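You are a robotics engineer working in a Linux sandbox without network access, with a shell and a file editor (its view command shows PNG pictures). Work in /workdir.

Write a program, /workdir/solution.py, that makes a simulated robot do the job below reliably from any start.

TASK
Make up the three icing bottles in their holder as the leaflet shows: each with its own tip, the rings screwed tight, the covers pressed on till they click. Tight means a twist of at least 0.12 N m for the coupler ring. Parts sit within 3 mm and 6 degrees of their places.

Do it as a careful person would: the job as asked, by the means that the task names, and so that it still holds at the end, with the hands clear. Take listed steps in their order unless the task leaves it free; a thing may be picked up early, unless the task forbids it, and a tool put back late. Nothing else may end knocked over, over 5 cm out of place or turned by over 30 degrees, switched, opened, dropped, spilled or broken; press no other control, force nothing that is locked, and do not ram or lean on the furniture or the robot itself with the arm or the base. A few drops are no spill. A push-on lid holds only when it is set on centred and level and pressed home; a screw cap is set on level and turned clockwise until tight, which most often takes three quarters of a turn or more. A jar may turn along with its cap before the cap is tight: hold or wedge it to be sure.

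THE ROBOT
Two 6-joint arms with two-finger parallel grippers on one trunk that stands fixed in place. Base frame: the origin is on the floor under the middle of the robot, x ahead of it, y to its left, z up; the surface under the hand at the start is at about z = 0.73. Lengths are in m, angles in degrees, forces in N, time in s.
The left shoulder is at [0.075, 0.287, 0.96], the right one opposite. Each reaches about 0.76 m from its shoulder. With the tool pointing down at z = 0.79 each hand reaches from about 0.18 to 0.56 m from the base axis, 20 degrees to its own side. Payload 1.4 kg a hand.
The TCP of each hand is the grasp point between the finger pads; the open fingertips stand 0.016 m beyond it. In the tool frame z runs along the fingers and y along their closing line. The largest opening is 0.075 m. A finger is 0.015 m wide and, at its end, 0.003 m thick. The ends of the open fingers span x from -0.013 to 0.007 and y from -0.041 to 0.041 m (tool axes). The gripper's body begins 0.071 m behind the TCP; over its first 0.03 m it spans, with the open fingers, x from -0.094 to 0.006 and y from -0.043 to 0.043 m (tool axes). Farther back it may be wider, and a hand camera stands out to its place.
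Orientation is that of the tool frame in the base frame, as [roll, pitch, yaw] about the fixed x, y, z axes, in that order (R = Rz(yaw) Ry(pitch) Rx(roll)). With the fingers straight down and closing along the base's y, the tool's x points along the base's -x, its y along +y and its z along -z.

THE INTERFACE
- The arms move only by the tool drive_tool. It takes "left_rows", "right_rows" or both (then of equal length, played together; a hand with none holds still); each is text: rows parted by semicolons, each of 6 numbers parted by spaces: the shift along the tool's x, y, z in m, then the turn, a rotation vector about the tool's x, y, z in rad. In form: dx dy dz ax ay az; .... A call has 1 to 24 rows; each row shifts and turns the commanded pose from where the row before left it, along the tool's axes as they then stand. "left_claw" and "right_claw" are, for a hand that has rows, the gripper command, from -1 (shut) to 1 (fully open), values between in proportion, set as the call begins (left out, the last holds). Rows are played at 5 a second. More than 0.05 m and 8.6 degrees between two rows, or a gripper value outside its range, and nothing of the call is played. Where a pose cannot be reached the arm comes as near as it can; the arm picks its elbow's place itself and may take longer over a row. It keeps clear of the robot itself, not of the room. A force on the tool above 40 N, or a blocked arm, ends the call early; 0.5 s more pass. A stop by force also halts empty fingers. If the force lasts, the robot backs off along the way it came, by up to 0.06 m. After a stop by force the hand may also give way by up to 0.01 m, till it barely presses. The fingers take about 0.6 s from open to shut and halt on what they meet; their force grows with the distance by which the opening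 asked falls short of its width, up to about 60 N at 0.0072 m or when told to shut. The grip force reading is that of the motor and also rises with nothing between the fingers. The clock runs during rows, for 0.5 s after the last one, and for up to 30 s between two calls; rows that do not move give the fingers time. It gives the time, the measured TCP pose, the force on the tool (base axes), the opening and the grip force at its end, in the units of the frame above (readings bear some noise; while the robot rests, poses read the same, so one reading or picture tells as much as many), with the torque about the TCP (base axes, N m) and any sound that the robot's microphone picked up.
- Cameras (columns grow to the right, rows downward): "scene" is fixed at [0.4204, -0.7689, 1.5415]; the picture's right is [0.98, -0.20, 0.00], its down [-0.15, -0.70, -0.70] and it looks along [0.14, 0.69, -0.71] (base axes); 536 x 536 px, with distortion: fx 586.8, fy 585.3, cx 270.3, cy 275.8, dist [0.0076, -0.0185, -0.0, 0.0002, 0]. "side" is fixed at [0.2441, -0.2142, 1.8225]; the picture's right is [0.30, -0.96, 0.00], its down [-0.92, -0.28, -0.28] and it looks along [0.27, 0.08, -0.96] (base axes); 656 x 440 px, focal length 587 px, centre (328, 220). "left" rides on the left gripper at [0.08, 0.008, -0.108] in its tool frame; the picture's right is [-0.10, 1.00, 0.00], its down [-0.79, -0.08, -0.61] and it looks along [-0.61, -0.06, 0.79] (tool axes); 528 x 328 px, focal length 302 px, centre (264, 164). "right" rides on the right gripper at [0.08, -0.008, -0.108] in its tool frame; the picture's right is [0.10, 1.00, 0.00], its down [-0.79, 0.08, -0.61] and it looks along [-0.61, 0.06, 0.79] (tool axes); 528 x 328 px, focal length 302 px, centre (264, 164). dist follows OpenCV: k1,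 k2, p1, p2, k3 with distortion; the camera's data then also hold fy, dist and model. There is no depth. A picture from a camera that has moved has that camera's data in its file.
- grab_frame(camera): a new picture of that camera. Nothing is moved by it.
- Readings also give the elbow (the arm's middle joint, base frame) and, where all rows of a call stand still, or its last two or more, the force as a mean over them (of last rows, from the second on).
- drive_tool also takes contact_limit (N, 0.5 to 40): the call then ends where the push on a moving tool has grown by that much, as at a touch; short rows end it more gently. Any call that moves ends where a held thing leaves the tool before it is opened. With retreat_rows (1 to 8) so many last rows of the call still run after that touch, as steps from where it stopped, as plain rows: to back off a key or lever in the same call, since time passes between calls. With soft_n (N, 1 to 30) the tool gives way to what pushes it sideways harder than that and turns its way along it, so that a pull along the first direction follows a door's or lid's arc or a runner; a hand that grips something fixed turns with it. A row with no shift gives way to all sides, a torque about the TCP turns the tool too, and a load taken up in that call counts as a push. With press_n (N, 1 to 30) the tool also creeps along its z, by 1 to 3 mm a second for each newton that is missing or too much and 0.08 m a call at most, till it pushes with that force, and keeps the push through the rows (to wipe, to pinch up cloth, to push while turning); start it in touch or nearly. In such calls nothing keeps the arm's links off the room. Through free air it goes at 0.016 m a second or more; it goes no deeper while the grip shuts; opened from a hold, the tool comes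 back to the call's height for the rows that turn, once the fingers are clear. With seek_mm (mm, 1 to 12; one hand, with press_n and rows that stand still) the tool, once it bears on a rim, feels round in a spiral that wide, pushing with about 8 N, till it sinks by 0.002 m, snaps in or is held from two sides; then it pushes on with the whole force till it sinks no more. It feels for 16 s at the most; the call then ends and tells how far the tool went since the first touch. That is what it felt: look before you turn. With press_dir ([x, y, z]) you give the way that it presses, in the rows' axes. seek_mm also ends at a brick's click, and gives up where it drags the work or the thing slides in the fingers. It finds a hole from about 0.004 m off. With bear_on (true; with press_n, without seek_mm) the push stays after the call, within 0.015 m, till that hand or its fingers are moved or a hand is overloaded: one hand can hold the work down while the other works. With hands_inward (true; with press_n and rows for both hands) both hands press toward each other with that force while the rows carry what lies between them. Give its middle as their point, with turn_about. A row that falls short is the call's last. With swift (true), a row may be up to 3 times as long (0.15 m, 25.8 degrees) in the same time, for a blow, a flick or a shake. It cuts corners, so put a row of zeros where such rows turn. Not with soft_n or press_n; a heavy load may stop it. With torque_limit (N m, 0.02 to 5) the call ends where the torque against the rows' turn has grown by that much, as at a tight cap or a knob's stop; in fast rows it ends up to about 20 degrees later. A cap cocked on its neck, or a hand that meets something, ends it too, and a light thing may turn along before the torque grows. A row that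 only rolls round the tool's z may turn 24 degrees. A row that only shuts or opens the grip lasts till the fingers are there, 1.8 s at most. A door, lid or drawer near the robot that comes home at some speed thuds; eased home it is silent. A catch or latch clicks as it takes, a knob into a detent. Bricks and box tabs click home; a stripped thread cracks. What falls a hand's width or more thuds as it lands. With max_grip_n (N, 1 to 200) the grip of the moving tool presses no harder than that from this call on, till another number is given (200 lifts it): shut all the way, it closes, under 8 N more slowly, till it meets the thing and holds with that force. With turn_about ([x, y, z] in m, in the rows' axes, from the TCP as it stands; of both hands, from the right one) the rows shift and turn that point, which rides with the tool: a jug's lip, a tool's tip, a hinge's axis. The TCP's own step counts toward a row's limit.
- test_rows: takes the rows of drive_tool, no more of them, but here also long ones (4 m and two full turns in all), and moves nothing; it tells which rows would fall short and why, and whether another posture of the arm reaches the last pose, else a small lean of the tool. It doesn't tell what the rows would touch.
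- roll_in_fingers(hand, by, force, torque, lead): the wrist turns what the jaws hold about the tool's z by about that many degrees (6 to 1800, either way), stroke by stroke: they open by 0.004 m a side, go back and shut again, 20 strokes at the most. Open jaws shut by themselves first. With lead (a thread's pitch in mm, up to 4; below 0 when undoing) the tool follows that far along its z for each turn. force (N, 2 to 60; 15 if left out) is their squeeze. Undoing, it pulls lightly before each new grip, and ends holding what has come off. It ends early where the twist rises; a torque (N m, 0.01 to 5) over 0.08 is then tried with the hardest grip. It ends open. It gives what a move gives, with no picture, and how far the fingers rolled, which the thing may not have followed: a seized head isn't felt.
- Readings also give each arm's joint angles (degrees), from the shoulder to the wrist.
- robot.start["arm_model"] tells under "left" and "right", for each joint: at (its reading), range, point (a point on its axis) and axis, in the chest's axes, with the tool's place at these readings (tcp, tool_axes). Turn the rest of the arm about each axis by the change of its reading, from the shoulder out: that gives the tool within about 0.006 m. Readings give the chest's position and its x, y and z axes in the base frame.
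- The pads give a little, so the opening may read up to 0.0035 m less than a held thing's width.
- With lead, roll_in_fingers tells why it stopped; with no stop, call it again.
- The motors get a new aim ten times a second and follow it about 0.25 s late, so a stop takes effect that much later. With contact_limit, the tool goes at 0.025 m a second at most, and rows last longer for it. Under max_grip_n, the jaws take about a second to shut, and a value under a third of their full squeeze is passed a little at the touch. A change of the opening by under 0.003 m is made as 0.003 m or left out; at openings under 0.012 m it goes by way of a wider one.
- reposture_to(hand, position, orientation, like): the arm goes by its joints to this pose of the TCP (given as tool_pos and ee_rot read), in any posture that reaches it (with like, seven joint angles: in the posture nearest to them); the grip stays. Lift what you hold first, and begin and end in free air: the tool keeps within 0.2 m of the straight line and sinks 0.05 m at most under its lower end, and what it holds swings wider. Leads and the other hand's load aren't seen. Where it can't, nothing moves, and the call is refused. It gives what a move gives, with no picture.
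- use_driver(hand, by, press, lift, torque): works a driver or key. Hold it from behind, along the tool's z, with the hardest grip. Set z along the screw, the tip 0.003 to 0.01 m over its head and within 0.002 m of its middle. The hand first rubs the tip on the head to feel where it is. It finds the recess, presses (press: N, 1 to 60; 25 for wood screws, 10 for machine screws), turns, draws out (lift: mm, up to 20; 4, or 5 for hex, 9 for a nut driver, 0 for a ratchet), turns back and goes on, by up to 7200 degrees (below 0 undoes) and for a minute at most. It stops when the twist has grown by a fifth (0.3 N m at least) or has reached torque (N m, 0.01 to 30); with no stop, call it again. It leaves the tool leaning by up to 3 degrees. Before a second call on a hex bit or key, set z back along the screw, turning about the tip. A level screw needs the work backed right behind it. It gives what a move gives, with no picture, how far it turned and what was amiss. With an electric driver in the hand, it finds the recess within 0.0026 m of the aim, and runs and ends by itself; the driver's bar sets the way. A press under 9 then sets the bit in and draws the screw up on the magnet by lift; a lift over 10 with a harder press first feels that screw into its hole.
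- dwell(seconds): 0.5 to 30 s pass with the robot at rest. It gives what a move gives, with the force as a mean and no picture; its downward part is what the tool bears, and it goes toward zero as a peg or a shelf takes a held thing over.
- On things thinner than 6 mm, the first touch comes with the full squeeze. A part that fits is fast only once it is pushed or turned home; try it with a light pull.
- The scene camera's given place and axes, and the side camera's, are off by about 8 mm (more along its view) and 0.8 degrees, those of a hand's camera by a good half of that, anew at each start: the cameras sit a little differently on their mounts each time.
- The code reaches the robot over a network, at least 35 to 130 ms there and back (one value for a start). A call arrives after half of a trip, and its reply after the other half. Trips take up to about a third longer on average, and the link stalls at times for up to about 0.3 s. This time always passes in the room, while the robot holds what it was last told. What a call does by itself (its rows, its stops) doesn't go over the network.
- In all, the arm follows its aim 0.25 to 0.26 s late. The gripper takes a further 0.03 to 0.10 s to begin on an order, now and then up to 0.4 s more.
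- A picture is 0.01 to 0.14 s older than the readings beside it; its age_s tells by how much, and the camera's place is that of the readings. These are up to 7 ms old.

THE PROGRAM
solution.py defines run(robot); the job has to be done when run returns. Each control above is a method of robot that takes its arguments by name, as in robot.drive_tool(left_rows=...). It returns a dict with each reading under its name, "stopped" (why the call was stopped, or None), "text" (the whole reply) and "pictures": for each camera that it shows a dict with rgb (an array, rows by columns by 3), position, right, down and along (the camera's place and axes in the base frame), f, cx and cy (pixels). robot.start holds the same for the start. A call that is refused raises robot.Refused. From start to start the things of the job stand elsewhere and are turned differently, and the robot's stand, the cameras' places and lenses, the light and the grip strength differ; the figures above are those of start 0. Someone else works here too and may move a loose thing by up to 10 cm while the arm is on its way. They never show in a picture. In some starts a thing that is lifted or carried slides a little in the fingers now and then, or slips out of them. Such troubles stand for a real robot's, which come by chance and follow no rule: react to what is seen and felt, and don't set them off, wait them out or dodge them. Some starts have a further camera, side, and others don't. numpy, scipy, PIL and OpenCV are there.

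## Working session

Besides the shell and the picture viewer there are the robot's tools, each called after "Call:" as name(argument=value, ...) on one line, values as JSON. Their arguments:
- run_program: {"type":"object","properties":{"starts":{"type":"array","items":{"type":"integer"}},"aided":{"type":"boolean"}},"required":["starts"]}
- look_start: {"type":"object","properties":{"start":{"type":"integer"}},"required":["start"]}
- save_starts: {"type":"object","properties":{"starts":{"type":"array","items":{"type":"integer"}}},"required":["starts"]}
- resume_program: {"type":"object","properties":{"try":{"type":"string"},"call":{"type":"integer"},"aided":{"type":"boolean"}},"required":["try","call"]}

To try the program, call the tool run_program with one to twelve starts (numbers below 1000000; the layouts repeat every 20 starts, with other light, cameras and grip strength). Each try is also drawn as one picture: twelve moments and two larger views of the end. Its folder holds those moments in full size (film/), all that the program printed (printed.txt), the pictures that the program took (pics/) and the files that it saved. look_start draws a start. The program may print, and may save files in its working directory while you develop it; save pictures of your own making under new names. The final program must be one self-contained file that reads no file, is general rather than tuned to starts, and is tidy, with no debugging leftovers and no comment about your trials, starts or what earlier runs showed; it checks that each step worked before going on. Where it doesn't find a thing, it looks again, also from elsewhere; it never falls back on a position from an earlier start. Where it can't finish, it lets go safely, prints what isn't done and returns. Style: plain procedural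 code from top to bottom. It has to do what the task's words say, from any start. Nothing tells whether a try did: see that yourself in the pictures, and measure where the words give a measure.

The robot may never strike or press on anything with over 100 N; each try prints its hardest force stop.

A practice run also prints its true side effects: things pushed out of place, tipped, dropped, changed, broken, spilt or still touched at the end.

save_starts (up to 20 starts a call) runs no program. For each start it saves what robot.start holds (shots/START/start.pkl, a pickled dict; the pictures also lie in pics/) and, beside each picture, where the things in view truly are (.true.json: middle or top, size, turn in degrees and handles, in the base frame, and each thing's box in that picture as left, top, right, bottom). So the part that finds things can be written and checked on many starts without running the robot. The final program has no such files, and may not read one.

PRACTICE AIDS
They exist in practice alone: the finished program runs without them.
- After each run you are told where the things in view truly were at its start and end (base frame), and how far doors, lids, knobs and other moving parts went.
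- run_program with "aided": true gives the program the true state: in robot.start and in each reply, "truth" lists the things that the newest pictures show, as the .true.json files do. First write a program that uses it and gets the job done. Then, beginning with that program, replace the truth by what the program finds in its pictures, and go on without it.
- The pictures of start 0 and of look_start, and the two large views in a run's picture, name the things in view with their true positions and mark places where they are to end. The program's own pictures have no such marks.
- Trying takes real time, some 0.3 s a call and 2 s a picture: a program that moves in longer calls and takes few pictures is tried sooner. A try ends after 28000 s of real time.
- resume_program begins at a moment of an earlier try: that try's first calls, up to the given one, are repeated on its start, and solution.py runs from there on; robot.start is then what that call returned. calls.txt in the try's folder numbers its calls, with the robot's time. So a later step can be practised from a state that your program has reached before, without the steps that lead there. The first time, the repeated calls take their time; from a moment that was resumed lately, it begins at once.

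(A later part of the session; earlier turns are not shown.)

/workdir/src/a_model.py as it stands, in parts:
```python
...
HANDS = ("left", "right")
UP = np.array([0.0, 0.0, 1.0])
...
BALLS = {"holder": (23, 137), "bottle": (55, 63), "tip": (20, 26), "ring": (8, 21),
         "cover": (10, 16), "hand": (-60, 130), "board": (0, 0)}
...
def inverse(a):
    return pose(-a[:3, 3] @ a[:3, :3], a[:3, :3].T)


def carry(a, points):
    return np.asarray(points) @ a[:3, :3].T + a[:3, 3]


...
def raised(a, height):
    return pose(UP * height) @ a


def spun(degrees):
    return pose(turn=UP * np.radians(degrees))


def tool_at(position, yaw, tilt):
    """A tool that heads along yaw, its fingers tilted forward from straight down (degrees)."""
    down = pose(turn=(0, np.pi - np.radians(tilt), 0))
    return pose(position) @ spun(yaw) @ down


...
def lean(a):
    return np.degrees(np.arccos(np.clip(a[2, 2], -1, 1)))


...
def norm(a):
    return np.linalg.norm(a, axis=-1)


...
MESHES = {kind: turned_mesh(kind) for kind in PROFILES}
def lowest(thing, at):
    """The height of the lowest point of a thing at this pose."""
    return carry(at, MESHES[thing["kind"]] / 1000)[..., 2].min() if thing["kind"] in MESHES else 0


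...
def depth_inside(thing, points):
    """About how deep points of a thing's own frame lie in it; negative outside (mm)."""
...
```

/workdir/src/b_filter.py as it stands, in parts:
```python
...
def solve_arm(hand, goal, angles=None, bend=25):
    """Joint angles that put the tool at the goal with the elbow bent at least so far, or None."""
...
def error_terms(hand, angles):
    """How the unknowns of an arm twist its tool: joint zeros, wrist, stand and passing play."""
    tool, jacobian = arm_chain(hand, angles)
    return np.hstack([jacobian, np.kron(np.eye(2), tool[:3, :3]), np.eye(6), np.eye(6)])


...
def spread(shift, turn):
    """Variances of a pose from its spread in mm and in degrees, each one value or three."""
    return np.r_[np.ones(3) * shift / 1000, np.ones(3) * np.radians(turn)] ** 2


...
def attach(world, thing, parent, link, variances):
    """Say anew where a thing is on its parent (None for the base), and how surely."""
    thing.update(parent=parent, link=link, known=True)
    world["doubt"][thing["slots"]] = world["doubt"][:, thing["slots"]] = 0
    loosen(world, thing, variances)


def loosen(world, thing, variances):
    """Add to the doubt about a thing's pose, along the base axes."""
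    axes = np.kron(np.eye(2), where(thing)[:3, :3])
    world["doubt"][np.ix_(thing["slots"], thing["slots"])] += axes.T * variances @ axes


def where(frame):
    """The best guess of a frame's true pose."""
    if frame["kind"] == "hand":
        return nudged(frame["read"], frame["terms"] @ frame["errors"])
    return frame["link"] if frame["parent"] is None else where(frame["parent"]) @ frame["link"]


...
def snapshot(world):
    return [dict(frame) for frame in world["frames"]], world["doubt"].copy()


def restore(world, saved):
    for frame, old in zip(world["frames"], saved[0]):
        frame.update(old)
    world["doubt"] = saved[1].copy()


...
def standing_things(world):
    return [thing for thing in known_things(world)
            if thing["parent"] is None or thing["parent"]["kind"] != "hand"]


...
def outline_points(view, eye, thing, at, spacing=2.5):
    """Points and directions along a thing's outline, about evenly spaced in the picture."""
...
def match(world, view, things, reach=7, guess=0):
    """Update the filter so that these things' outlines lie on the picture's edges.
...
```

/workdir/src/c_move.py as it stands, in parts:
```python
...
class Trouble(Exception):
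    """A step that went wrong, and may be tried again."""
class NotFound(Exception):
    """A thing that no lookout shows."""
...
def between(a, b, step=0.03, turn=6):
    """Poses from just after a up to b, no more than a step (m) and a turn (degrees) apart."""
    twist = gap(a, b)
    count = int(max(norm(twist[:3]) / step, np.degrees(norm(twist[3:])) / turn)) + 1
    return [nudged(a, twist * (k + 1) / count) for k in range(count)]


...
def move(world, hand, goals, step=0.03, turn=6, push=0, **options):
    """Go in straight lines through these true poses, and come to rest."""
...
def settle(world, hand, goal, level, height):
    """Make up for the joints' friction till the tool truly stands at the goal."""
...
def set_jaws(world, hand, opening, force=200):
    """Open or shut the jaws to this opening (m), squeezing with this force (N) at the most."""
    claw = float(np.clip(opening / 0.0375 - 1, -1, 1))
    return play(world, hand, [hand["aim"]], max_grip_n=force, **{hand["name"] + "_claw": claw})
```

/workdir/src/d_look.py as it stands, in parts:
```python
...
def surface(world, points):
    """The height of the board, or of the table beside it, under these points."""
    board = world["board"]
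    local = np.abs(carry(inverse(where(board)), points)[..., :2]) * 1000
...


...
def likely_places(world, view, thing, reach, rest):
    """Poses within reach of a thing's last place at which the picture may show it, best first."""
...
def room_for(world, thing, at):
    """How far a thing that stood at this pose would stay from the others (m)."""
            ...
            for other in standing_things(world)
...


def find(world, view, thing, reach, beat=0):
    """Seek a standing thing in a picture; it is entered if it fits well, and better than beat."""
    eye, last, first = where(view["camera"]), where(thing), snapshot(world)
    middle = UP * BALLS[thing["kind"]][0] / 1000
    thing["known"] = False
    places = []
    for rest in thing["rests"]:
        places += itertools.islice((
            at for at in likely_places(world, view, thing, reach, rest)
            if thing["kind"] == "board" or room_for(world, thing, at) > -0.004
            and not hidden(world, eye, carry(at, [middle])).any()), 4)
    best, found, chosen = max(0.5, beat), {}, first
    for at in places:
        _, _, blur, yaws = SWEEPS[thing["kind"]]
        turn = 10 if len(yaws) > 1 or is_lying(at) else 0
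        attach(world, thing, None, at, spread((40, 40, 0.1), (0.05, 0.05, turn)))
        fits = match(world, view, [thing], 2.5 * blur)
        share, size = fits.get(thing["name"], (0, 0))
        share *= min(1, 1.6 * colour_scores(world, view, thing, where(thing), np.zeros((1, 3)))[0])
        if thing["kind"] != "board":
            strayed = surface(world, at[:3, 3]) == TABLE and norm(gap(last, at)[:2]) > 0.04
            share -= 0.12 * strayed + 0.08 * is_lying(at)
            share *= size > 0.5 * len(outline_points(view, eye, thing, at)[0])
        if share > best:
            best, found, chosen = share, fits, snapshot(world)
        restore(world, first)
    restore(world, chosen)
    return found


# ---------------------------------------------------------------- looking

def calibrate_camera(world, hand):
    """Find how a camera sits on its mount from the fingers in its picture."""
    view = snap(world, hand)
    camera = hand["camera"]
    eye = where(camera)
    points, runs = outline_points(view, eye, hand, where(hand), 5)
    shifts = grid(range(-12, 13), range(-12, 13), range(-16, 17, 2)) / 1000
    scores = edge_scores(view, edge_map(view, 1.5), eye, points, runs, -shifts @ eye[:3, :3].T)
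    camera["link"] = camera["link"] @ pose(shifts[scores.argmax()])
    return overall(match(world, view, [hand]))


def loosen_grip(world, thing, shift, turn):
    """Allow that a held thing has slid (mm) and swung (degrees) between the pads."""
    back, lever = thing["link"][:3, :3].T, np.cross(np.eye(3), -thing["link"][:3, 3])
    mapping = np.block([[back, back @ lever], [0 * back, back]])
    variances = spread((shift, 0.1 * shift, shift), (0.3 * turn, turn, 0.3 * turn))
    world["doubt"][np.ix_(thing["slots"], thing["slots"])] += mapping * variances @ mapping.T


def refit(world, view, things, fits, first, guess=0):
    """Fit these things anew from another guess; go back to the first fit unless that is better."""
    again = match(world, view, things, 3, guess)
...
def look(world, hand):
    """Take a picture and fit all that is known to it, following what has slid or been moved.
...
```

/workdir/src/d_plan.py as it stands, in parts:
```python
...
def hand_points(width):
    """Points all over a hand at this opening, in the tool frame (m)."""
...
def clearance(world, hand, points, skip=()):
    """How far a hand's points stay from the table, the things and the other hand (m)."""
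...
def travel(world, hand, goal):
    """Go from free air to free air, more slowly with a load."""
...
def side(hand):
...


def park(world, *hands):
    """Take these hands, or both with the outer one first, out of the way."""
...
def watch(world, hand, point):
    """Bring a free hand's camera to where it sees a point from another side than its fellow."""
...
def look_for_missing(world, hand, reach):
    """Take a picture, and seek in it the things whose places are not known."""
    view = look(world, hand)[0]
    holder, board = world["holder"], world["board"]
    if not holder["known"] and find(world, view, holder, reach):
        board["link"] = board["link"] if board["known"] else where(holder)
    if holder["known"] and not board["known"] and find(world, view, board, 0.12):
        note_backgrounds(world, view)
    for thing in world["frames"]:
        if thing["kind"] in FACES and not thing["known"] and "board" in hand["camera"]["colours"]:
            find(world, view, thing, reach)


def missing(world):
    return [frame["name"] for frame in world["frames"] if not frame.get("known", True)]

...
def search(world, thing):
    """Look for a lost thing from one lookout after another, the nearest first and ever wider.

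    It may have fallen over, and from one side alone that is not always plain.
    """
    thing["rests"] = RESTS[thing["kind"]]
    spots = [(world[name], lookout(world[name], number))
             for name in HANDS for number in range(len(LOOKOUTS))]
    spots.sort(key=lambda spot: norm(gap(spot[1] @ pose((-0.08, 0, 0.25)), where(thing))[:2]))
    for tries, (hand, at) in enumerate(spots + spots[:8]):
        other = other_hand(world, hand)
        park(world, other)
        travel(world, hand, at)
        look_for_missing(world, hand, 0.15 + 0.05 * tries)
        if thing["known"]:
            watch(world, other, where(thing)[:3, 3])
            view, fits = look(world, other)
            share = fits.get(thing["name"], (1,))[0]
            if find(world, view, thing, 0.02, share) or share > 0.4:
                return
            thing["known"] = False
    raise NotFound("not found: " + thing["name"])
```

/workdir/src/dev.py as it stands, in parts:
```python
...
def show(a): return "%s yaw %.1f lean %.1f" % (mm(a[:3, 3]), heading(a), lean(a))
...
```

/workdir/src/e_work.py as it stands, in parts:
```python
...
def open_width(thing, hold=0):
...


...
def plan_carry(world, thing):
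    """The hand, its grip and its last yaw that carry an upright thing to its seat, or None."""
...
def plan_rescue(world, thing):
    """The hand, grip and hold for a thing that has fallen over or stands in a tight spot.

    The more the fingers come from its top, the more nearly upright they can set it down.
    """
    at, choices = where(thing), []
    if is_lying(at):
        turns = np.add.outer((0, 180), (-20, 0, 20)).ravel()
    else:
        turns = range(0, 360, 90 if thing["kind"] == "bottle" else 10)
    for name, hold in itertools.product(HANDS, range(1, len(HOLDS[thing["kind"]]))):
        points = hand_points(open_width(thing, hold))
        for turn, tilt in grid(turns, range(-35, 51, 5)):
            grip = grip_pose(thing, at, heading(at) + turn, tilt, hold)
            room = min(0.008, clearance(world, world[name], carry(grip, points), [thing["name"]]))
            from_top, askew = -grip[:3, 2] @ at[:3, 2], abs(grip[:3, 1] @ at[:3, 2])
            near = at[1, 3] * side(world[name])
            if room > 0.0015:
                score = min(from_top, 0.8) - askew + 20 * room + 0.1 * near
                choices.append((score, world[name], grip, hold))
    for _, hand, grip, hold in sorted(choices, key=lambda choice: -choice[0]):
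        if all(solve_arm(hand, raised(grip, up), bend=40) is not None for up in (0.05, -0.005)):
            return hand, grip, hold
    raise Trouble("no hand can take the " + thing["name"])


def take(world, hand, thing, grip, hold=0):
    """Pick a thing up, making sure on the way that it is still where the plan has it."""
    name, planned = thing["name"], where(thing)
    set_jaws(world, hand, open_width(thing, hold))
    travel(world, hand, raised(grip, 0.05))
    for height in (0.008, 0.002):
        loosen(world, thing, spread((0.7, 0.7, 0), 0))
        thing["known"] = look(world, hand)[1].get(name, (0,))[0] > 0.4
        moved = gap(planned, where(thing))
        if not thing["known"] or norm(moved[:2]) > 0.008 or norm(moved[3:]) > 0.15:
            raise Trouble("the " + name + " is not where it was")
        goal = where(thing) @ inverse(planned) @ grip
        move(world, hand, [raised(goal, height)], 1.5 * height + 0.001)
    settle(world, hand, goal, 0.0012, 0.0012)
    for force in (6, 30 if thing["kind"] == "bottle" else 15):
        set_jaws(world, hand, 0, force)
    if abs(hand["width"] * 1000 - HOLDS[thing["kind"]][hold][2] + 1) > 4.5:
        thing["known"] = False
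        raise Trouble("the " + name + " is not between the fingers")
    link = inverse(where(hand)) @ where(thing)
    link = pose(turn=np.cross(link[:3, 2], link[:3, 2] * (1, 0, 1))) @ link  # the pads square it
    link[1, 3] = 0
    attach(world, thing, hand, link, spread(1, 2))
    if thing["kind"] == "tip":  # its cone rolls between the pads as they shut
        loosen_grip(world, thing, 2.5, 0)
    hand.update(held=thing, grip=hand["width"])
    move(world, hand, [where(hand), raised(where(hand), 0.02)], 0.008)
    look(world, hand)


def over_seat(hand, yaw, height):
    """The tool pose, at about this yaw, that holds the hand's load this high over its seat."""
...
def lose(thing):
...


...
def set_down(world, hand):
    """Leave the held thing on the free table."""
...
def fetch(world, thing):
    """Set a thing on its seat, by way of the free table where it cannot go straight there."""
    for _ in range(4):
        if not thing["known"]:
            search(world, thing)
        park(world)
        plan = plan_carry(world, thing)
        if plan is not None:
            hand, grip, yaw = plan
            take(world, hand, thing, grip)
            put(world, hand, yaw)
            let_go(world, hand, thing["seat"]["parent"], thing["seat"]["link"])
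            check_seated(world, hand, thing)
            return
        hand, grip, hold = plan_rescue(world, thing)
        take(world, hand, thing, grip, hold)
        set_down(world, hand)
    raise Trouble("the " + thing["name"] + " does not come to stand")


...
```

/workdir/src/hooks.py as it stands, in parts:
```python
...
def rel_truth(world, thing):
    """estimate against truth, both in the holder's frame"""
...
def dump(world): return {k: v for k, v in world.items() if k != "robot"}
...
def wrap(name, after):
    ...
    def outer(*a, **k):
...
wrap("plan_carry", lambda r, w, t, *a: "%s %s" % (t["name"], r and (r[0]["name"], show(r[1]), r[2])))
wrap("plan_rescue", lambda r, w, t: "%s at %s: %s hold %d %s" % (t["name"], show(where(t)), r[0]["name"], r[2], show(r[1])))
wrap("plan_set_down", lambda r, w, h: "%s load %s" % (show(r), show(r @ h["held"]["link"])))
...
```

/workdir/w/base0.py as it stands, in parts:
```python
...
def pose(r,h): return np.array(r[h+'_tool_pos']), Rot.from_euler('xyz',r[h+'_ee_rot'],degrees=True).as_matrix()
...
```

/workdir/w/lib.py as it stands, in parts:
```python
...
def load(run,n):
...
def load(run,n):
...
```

```bash
cd /workdir && python3 - <<'EOF'
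p='/workdir/src/d_look.py'; s=open(p).read()
s=s.replace('''            share *= size > 0.5 * len(outline_points(view, eye, thing, at)[0])
''','''            share *= size > 0.5 * len(outline_points(view, eye, thing, at)[0])
            share *= room_for(world, thing, where(thing)) > -0.004
''')
s=s.replace('''    restore(world, chosen)
    return found

''','''    restore(world, chosen)
    return found


def tell_rest(world, views, thing):
    """Choose how a found thing rests, by the length of outline that these pictures bear out.

    It is no longer known if they bear out no way at all.
    """
    thing["known"] = False
    first = chosen = snapshot(world)
    places = [at for view in views for rest in thing["rests"]
              for at in likely_places(world, view, thing, 0.02, rest)[:3]]
    end_over_end = pose(UP * BALLS[thing["kind"]][0] / 500, (np.pi, 0, 0))
    best = -4
    for at in places + [at @ end_over_end for at in places if abs(lean(at) - 90) < 1]:
        attach(world, thing, None, at, spread((10, 10, 0.1), (0.05, 0.05, 10)))
        worth = 0
        for view in views:
            loosen(world, thing, spread((1, 1, 0), 0))
            share, size = match(world, view, [thing], 3).get(thing["name"], (0, 0))
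            worth += (share - 0.55) * size
        if worth and worth > best and room_for(world, thing, where(thing)) > -0.004:
            best, chosen = worth, snapshot(world)
        restore(world, first)
    restore(world, chosen)

''')
open(p,'w').write(s)
p='/workdir/src/d_plan.py'; s=open(p).read()
s=s.replace('''    """Take a picture, and seek in it the things whose places are not known."""''','''    """Take a picture, and seek in it the things whose places are not known; gives the picture."""''')
s=s.replace('''            find(world, view, thing, reach)


def missing''','''            find(world, view, thing, reach)
    return view


def missing''')
a=s.index("        look_for_missing(world, hand, 0.15 + 0.05 * tries)"); b=s.index('    raise NotFound("not found: " + thing["name"])')
s=s[:a]+'''        view = look_for_missing(world, hand, 0.15 + 0.05 * tries)
        if thing["known"]:
            watch(world, other, where(thing)[:3, 3])
            tell_rest(world, (view, look(world, other)[0]), thing)
        if thing["known"]:
            return
'''+s[b:]
open(p,'w').write(s)
p='/workdir/src/e_work.py'; s=open(p).read()
s=s.replace("np.add.outer((0, 180), (-20, 0, 20)).ravel()","np.add.outer((0, 180), range(-40, 41, 10)).ravel()")
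s=s.replace('''room = min(0.008, clearance(world, world[name], carry(grip, points), [thing["name"]]))''','''room = min(0.008, clearance(world, world[name], carry(grip, points)))''')
open(p,'w').write(s)
EOF
cat > w/t64.py <<'EOF'
exec(open('/workdir/w/lib2.py').read())
import time
for run,cp in (('414',194),('418',185)):
    w=pickle.load(open('/workdir/runs/049_start%s/cp_%04d.pkl'%(run,cp),'rb'))[0]
    t=w['black tip']; t0=time.time()
    try: h,g,hold=plan_rescue(w,t); print(h['name'],hold,show(g),show(where(t)),time.time()-t0)
    except Trouble as e: print(e)
EOF
python3 w/t64.py
```

```text
right 1 [ 535.  -200.5  758.7] yaw 90.7 lean 165.0 [ 525.4 -185.6  752. ] yaw -49.3 lean 104.0 2.5492441654205322
no hand can take the black tip
```

```bash
cd /workdir && cat > w/t65.py <<'EOF'
exec(open('/workdir/w/lib2.py').read())
import time
# random drops: how many have a plan
name,cp,rest,count=sys.argv[1],sys.argv[2],int(sys.argv[3]),int(sys.argv[4])
w=pickle.load(open('/workdir/runs/049_start321/cp_%s.pkl'%cp,'rb'))[0]
for n in HANDS:
    h=w[n]; goal=tool_at((0.32,0.37*side(h),0.95),-5*side(h),20); h['angles']=solve_arm(h,goal); h['read']=goal; h['terms']=error_terms(h,h['angles']); h['errors']=h['errors']*0; h['width']=.04
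t=w[name]; home=where(t); rng=np.random.default_rng(1); bad=[]; k=0
def overlap(at):
    p=carry(at,MESHES[t['kind']][:,::2].reshape(-1,3)/1000); P=MESHES[t['kind']][:,::2]/1000
    p=np.vstack([carry(at,(P[1:]*a+P[:-1]*(1-a)).reshape(-1,3)) for a in (0,.25,.5,.75)])
    return max(depth_inside(o,carry(inverse(where(o)),p)*1000).max() for o in standing_things(w) if o is not t and o['kind']!='board')
while k<count:
    tipped=pose(turn=(0,np.radians(rest),0)); tipped=raised(tipped,-lowest(t,tipped))
    c=home[:3,3]+np.r_[rng.normal(0,.035,2),0]+(0,0.02*np.sign(.035-home[1,3]),0); c[2]=surface(w,c)
    at=pose(c)@spun(rng.uniform(0,360))@tipped; at=pose(np.r_[(c-carry(at,UP*BALLS[t['kind']][0]/1000))[:2],0])@at
    d=np.r_[(home[:3,3]-c)[:2],0]; d/=norm(d)
    for i in range(40):
        if overlap(at)<0: break
        at=pose(d*.002)@at
    else: continue
    k+=1; t['link']=at; t['parent']=None
    try:
        if plan_carry(w,t) is None: plan_rescue(w,t)
    except Trouble: bad.append(at); print('  none',show(at),'gap %.1f'%-overlap(at),flush=True)
print(name,rest,len(bad),'of',count)
pickle.dump(bad,open('/workdir/w/bad_%s_%d.pkl'%(name.replace(' ',''),rest),'wb'))
EOF
ls runs/049_start321/cp_*; grep PART runs/049_start321/log.txt | tr '\n' ' '; export OMP_NUM_THREADS=1 OPENBLAS_NUM_THREADS=1; (timeout 550 python3 w/t65.py "black tip" 0171 104 60 > w/o0.txt 2>&1 &  timeout 550 python3 w/t65.py "gold tip" 0258 104 60 > w/o1.txt 2>&1; wait); cat w/o0.txt w/o1.txt
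```

```text
runs/049_start321/cp_0026.pkl
runs/049_start321/cp_0081.pkl
runs/049_start321/cp_0129.pkl
runs/049_start321/cp_0171.pkl
runs/049_start321/cp_0216.pkl
runs/049_start321/cp_0257.pkl
runs/049_start321/cp_0301.pkl
runs/049_start321/cp_0473.pkl
runs/049_start321/cp_0657.pkl
runs/049_start321/cp_0838.pkl
runs/049_start321/cp_0891.pkl
runs/049_start321/cp_0949.pkl
[26 65s] PART yellow bottle cp 26 [81 135s] PART green bottle cp 81 [129 204s] PART pink bottle cp 129 [171 268s] PART black tip cp 171 [216 334s] PART silver tip cp 216 [257 397s] PART gold tip cp 257 [301 467s] PART ring 1 cp 301 [473 796s] PART ring 3 cp 473 [657 1135s] PART ring 2 cp 657 [838 1468s] PART cover 3 cp 838 [891 1573s] PART cover 2 cp 891 [949 1681s] PART cover 1 cp 949   none [ 520.  -112.4  752. ] yaw -162.1 lean 104.0 gap 0.7
  none [ 493.5 -113.1  752. ] yaw -6.9 lean 104.0 gap 1.1
  none [ 451.5 -191.8  752. ] yaw -165.2 lean 104.0 gap 0.5
  none [468.  -86.9 752. ] yaw -62.8 lean 104.0 gap 2.4
  none [466.5 -93.1 752. ] yaw 92.5 lean 104.0 gap 6.4
  none [ 512.3 -123.9  752. ] yaw 164.1 lean 104.0 gap 11.3
  none [ 590.6 -188.6  752. ] yaw 140.4 lean 104.0 gap 6.2
  none [ 521.8 -113.9  752. ] yaw -4.2 lean 104.0 gap 1.6
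  none [ 505.7 -190.1  752. ] yaw -10.2 lean 104.0 gap 3.7
black tip 104 9 of 60
Traceback (most recent call last):
  File "/workdir/w/t65.py", line 5, in <module>
    w=pickle.load(open('/workdir/runs/049_start321/cp_%s.pkl'%cp,'rb'))[0]
                  ~~~~^^^^^^^^^^^^^^^^^^^^^^^^^^^^^^^^^^^^^^^^^^^^^^^^
FileNotFoundError: [Errno 2] No such file or directory: '/workdir/runs/049_start321/cp_0258.pkl'
```

```bash
cd /workdir && python3 - <<'EOF'
p='/workdir/src/e_work.py'; s=open(p).read()
s=s.replace('''    """The hand, grip and hold for a thing that has fallen over or stands in a tight spot.
''','''    """The hand, grip and hold for a thing that has fallen over or is in a tight spot, or None.
''')
s=s.replace('''            return hand, grip, hold
    raise Trouble("no hand can take the " + thing["name"])
''','''            return hand, grip, hold
    return None


def plan_shove(world, thing):
    """The hand and both ends of a stroke of its shut fingers that pushes a thing into the open."""
    body = carry(where(thing), MESHES[thing["kind"]] / 1000).reshape(-1, 3)
    middle = np.r_[body[:, :2].mean(0), body[:, 2].min() + 0.008]
    ways = [carry(spun(angle), (1, 0, 0)) for angle in range(0, 360, 20)]
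    ways.sort(key=lambda way: -room_for(world, thing, pose(middle + 0.035 * way)))
    for way, tilt, yaw, name in itertools.product(ways[:14], (30, 15), range(-90, 91, 15), HANDS):
        end = tool_at(middle + 0.025 * way, yaw, tilt) @ pose((0, 0, -0.016))
        start = pose(way * (((body - middle) @ way).min() - 0.037)) @ end
        stroke = np.array([carry(at, hand_points(0)) for at in between(start, end, 0.008)])
        if (clearance(world, world[name], carry(start, hand_points(0))) > 0.002
                and clearance(world, world[name], stroke, [thing["name"]]).min() > 0.002
                and all(solve_arm(world[name], at, bend=40) is not None
                        for at in (raised(start, 0.05), start, end))):
            return world[name], start, end
    raise Trouble("no hand can get at the " + thing["name"])


def shove(world, thing):
    """Push a thing out of a corner in which the fingers cannot get around it."""
    hand, start, end = plan_shove(world, thing)
    set_jaws(world, hand, 0, 6)
    travel(world, hand, raised(start, 0.05))
    look(world, hand)
    move(world, hand, [raised(start, 0.008)], 0.012)
    settle(world, hand, start, 0.002, 0.0015)
    move(world, hand, [end, raised(end, 0.05)], 0.005)
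    set_jaws(world, hand, open_width(thing))
    park(world)
    lose(thing)
''')
s=s.replace('''        hand, grip, hold = plan_rescue(world, thing)
        take(world, hand, thing, grip, hold)
        set_down(world, hand)
''','''        plan = plan_rescue(world, thing)
        if plan is None:
            shove(world, thing)
        else:
            hand, grip, hold = plan
            take(world, hand, thing, grip, hold)
            set_down(world, hand)
''')
open(p,'w').write(s)
p='/workdir/src/hooks.py'; s=open(p).read()
s=s.replace('''wrap("plan_rescue", lambda r, w, t: "%s at %s: %s hold %d %s" % (t["name"], show(where(t)), r[0]["name"], r[2], show(r[1])))''','''wrap("plan_rescue", lambda r, w, t: "%s at %s: %s" % (t["name"], show(where(t)), r and "%s hold %d %s" % (r[0]["name"], r[2], show(r[1]))))
wrap("plan_shove", lambda r, w, t: "%s %s -> %s" % (r[0]["name"], show(r[1]), show(r[2])))
wrap("tell_rest", lambda r, w, v, t: "%s %s %s" % (t["known"], show(where(t)), rel_truth(w, t)))''')
open(p,'w').write(s)
s=open('w/t65.py').read()
s=s.replace('''    try:
        if plan_carry(w,t) is None: plan_rescue(w,t)
    except Trouble: bad.append(at); print('  none',show(at),'gap %.1f'%-overlap(at),flush=True)''','''    if plan_carry(w,t) is None and plan_rescue(w,t) is None:
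        t0=time.time()
        try: h,a,b=plan_shove(w,t); r='%s %s -> %s'%(h['name'],show(a),mm(b[:3,3]-a[:3,3]))
        except Trouble: r='NO SHOVE'
        bad.append(at); print('  none',show(at),'gap %.1f'%-overlap(at),r,'%.0fs'%(time.time()-t0),flush=True)''')
open('w/t65.py','w').write(s)
EOF
export OMP_NUM_THREADS=1 OPENBLAS_NUM_THREADS=1; (timeout 550 python3 w/t65.py "black tip" 0171 104 60 > w/o0.txt 2>&1 &  timeout 550 python3 w/t65.py "gold tip" 0257 104 60 > w/o1.txt 2>&1; wait); cat w/o0.txt w/o1.txt
```

```text
  none [ 520.  -112.4  752. ] yaw -162.1 lean 104.0 gap 0.7 right [ 535.4 -124.6  759.9] yaw 75.0 lean 150.0 -> [-56.4   0.    0. ] 1s
  none [ 493.5 -113.1  752. ] yaw -6.9 lean 104.0 gap 1.1 right [ 546.8 -122.9  759.9] yaw 90.0 lean 150.0 -> [-63.6   0.    0. ] 1s
  none [ 451.5 -191.8  752. ] yaw -165.2 lean 104.0 gap 0.5 right [ 464.4 -204.7  761.5] yaw -30.0 lean 165.0 -> [-54.2  19.7   0. ] 0s
  none [468.  -86.9 752. ] yaw -62.8 lean 104.0 gap 2.4 NO SHOVE 3s
  none [466.5 -93.1 752. ] yaw 92.5 lean 104.0 gap 6.4 right [ 463.2 -108.4  759.9] yaw -0.0 lean 150.0 -> [-9.6 54.6  0. ] 1s
  none [ 512.3 -123.9  752. ] yaw 164.1 lean 104.0 gap 11.3 right [ 454.1 -104.6  759.9] yaw -15.0 lean 150.0 -> [ 59.8 -21.8   0. ] 1s
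  none [ 590.6 -188.6  752. ] yaw 140.4 lean 104.0 gap 6.2 right [ 601.2 -187.9  759.9] yaw -15.0 lean 150.0 -> [-53.2  19.4   0. ] 0s
  none [ 521.8 -113.9  752. ] yaw -4.2 lean 104.0 gap 1.6 right [ 506.3 -123.   759.9] yaw 90.0 lean 150.0 -> [55.3  0.   0. ] 2s
  none [ 505.7 -190.1  752. ] yaw -10.2 lean 104.0 gap 3.7 right [ 544.1 -209.2  759.9] yaw -60.0 lean 150.0 -> [-47.1  39.5   0. ] 1s
black tip 104 9 of 60
  none [ 573.9 -121.2  752. ] yaw 152.4 lean 104.0 gap 1.1 NO SHOVE 3s
  none [ 594.  -108.6  752. ] yaw -162.1 lean 104.0 gap 6.7 right [592.4 -91.7 759.9] yaw 60.0 lean 150.0 -> [-28.9 -50.    0. ] 0s
  none [ 569.2 -113.   752. ] yaw -6.9 lean 104.0 gap 1.0 right [591.1 -98.1 759.9] yaw 45.0 lean 150.0 -> [-25.4 -44.    0. ] 0s
  none [ 527.2 -191.6  752. ] yaw -165.2 lean 104.0 gap 0.6 right [ 480.5 -212.4  759.9] yaw -60.0 lean 150.0 -> [47.7 40.   0. ] 1s
  none [603.9 -47.1 752. ] yaw -135.5 lean 104.0 gap 0.2 NO SHOVE 3s
  none [ 571.7 -105.2  752. ] yaw -29.8 lean 104.0 gap 1.0 right [ 547.  -127.6  759.9] yaw 30.0 lean 150.0 -> [54.1 19.7  0. ] 1s
  none [ 588.5 -115.5  752. ] yaw -53.1 lean 104.0 gap 15.4 right [ 557.  -127.3  759.9] yaw -0.0 lean 150.0 -> [57.4  0.   0. ] 0s
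  none [586.3 -94.1 752. ] yaw -29.1 lean 104.0 gap 7.0 right [ 570.  -126.5  759.9] yaw 45.0 lean 150.0 -> [42.6 35.7  0. ] 1s
  none [ 562.1 -131.3  752. ] yaw 155.2 lean 104.0 gap 13.0 right [ 572.5 -118.   759.9] yaw 30.0 lean 150.0 -> [-54.3 -19.7   0. ] 1s
  none [ 617.4 -121.2  752. ] yaw -68.3 lean 104.0 gap 32.3 right [ 584.4 -137.   759.9] yaw 15.0 lean 150.0 -> [55.7  0.   0. ] 0s
  none [ 638.  -147.3  752. ] yaw 135.4 lean 104.0 gap 34.4 right [ 584.7 -126.3  759.9] yaw 15.0 lean 150.0 -> [ 58.5 -21.3   0. ] 1s
  none [ 588.  -123.7  752. ] yaw 164.1 lean 104.0 gap 11.0 right [ 592.8 -104.7  759.9] yaw 45.0 lean 150.0 -> [-43.8 -36.7   0. ] 1s
  none [620.5 -62.3 752. ] yaw -98.5 lean 104.0 gap 34.4 NO SHOVE 5s
  none [ 581.3 -189.9  752. ] yaw -10.2 lean 104.0 gap 3.8 right [ 558.4 -199.6  759.9] yaw -30.0 lean 150.0 -> [54.  19.6  0. ] 2s
gold tip 104 14 of 60
```

```bash
cd /workdir && ls && wc -l src/*.py && cat mk.sh && ls runs | tail -20
```

```text
__pycache__
mk.sh
old
pics
runs
shots
solution.py
src
start0
w
   194 src/a_model.py
   358 src/b_filter.py
   167 src/c_move.py
   237 src/d_look.py
   192 src/d_plan.py
    49 src/dev.py
   495 src/e_work.py
    24 src/exp1.py
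    81 src/exp2.py
    15 src/exp3.py
    81 src/hooks.py
    50 src/inject.py
     9 src/run1.py
    17 src/run2.py
     7 src/run3.py
    31 src/run4.py
    14 src/run5.py
    19 src/run6.py
    17 src/run7.py
  2057 total
#!/bin/bash
# mk.sh final | dev [checkpoint [steps]]
cd /workdir/src; F="a_model.py b_filter.py c_move.py d_look.py d_plan.py e_work.py"
if [ "$1" = final ]; then cat $F > ../solution.py; else cat $F dev.py hooks.py > ../solution.py; echo "RESUME = '${2:+/workdir/runs/$2}'; STEPS = ${3:-0}" >> ../solution.py; fi
python3 -m py_compile ../solution.py && python3 -m pyflakes ../solution.py 2>/dev/null | head
040_start511
041_start503
042_start503
043_start503
044_start503
045_start503
046_start503
047_start503
049_start321
049_start414
049_start415
049_start416
049_start417
049_start418
049_start419
049_start420
049_start421
049_start422
049_start423
049_start503
```

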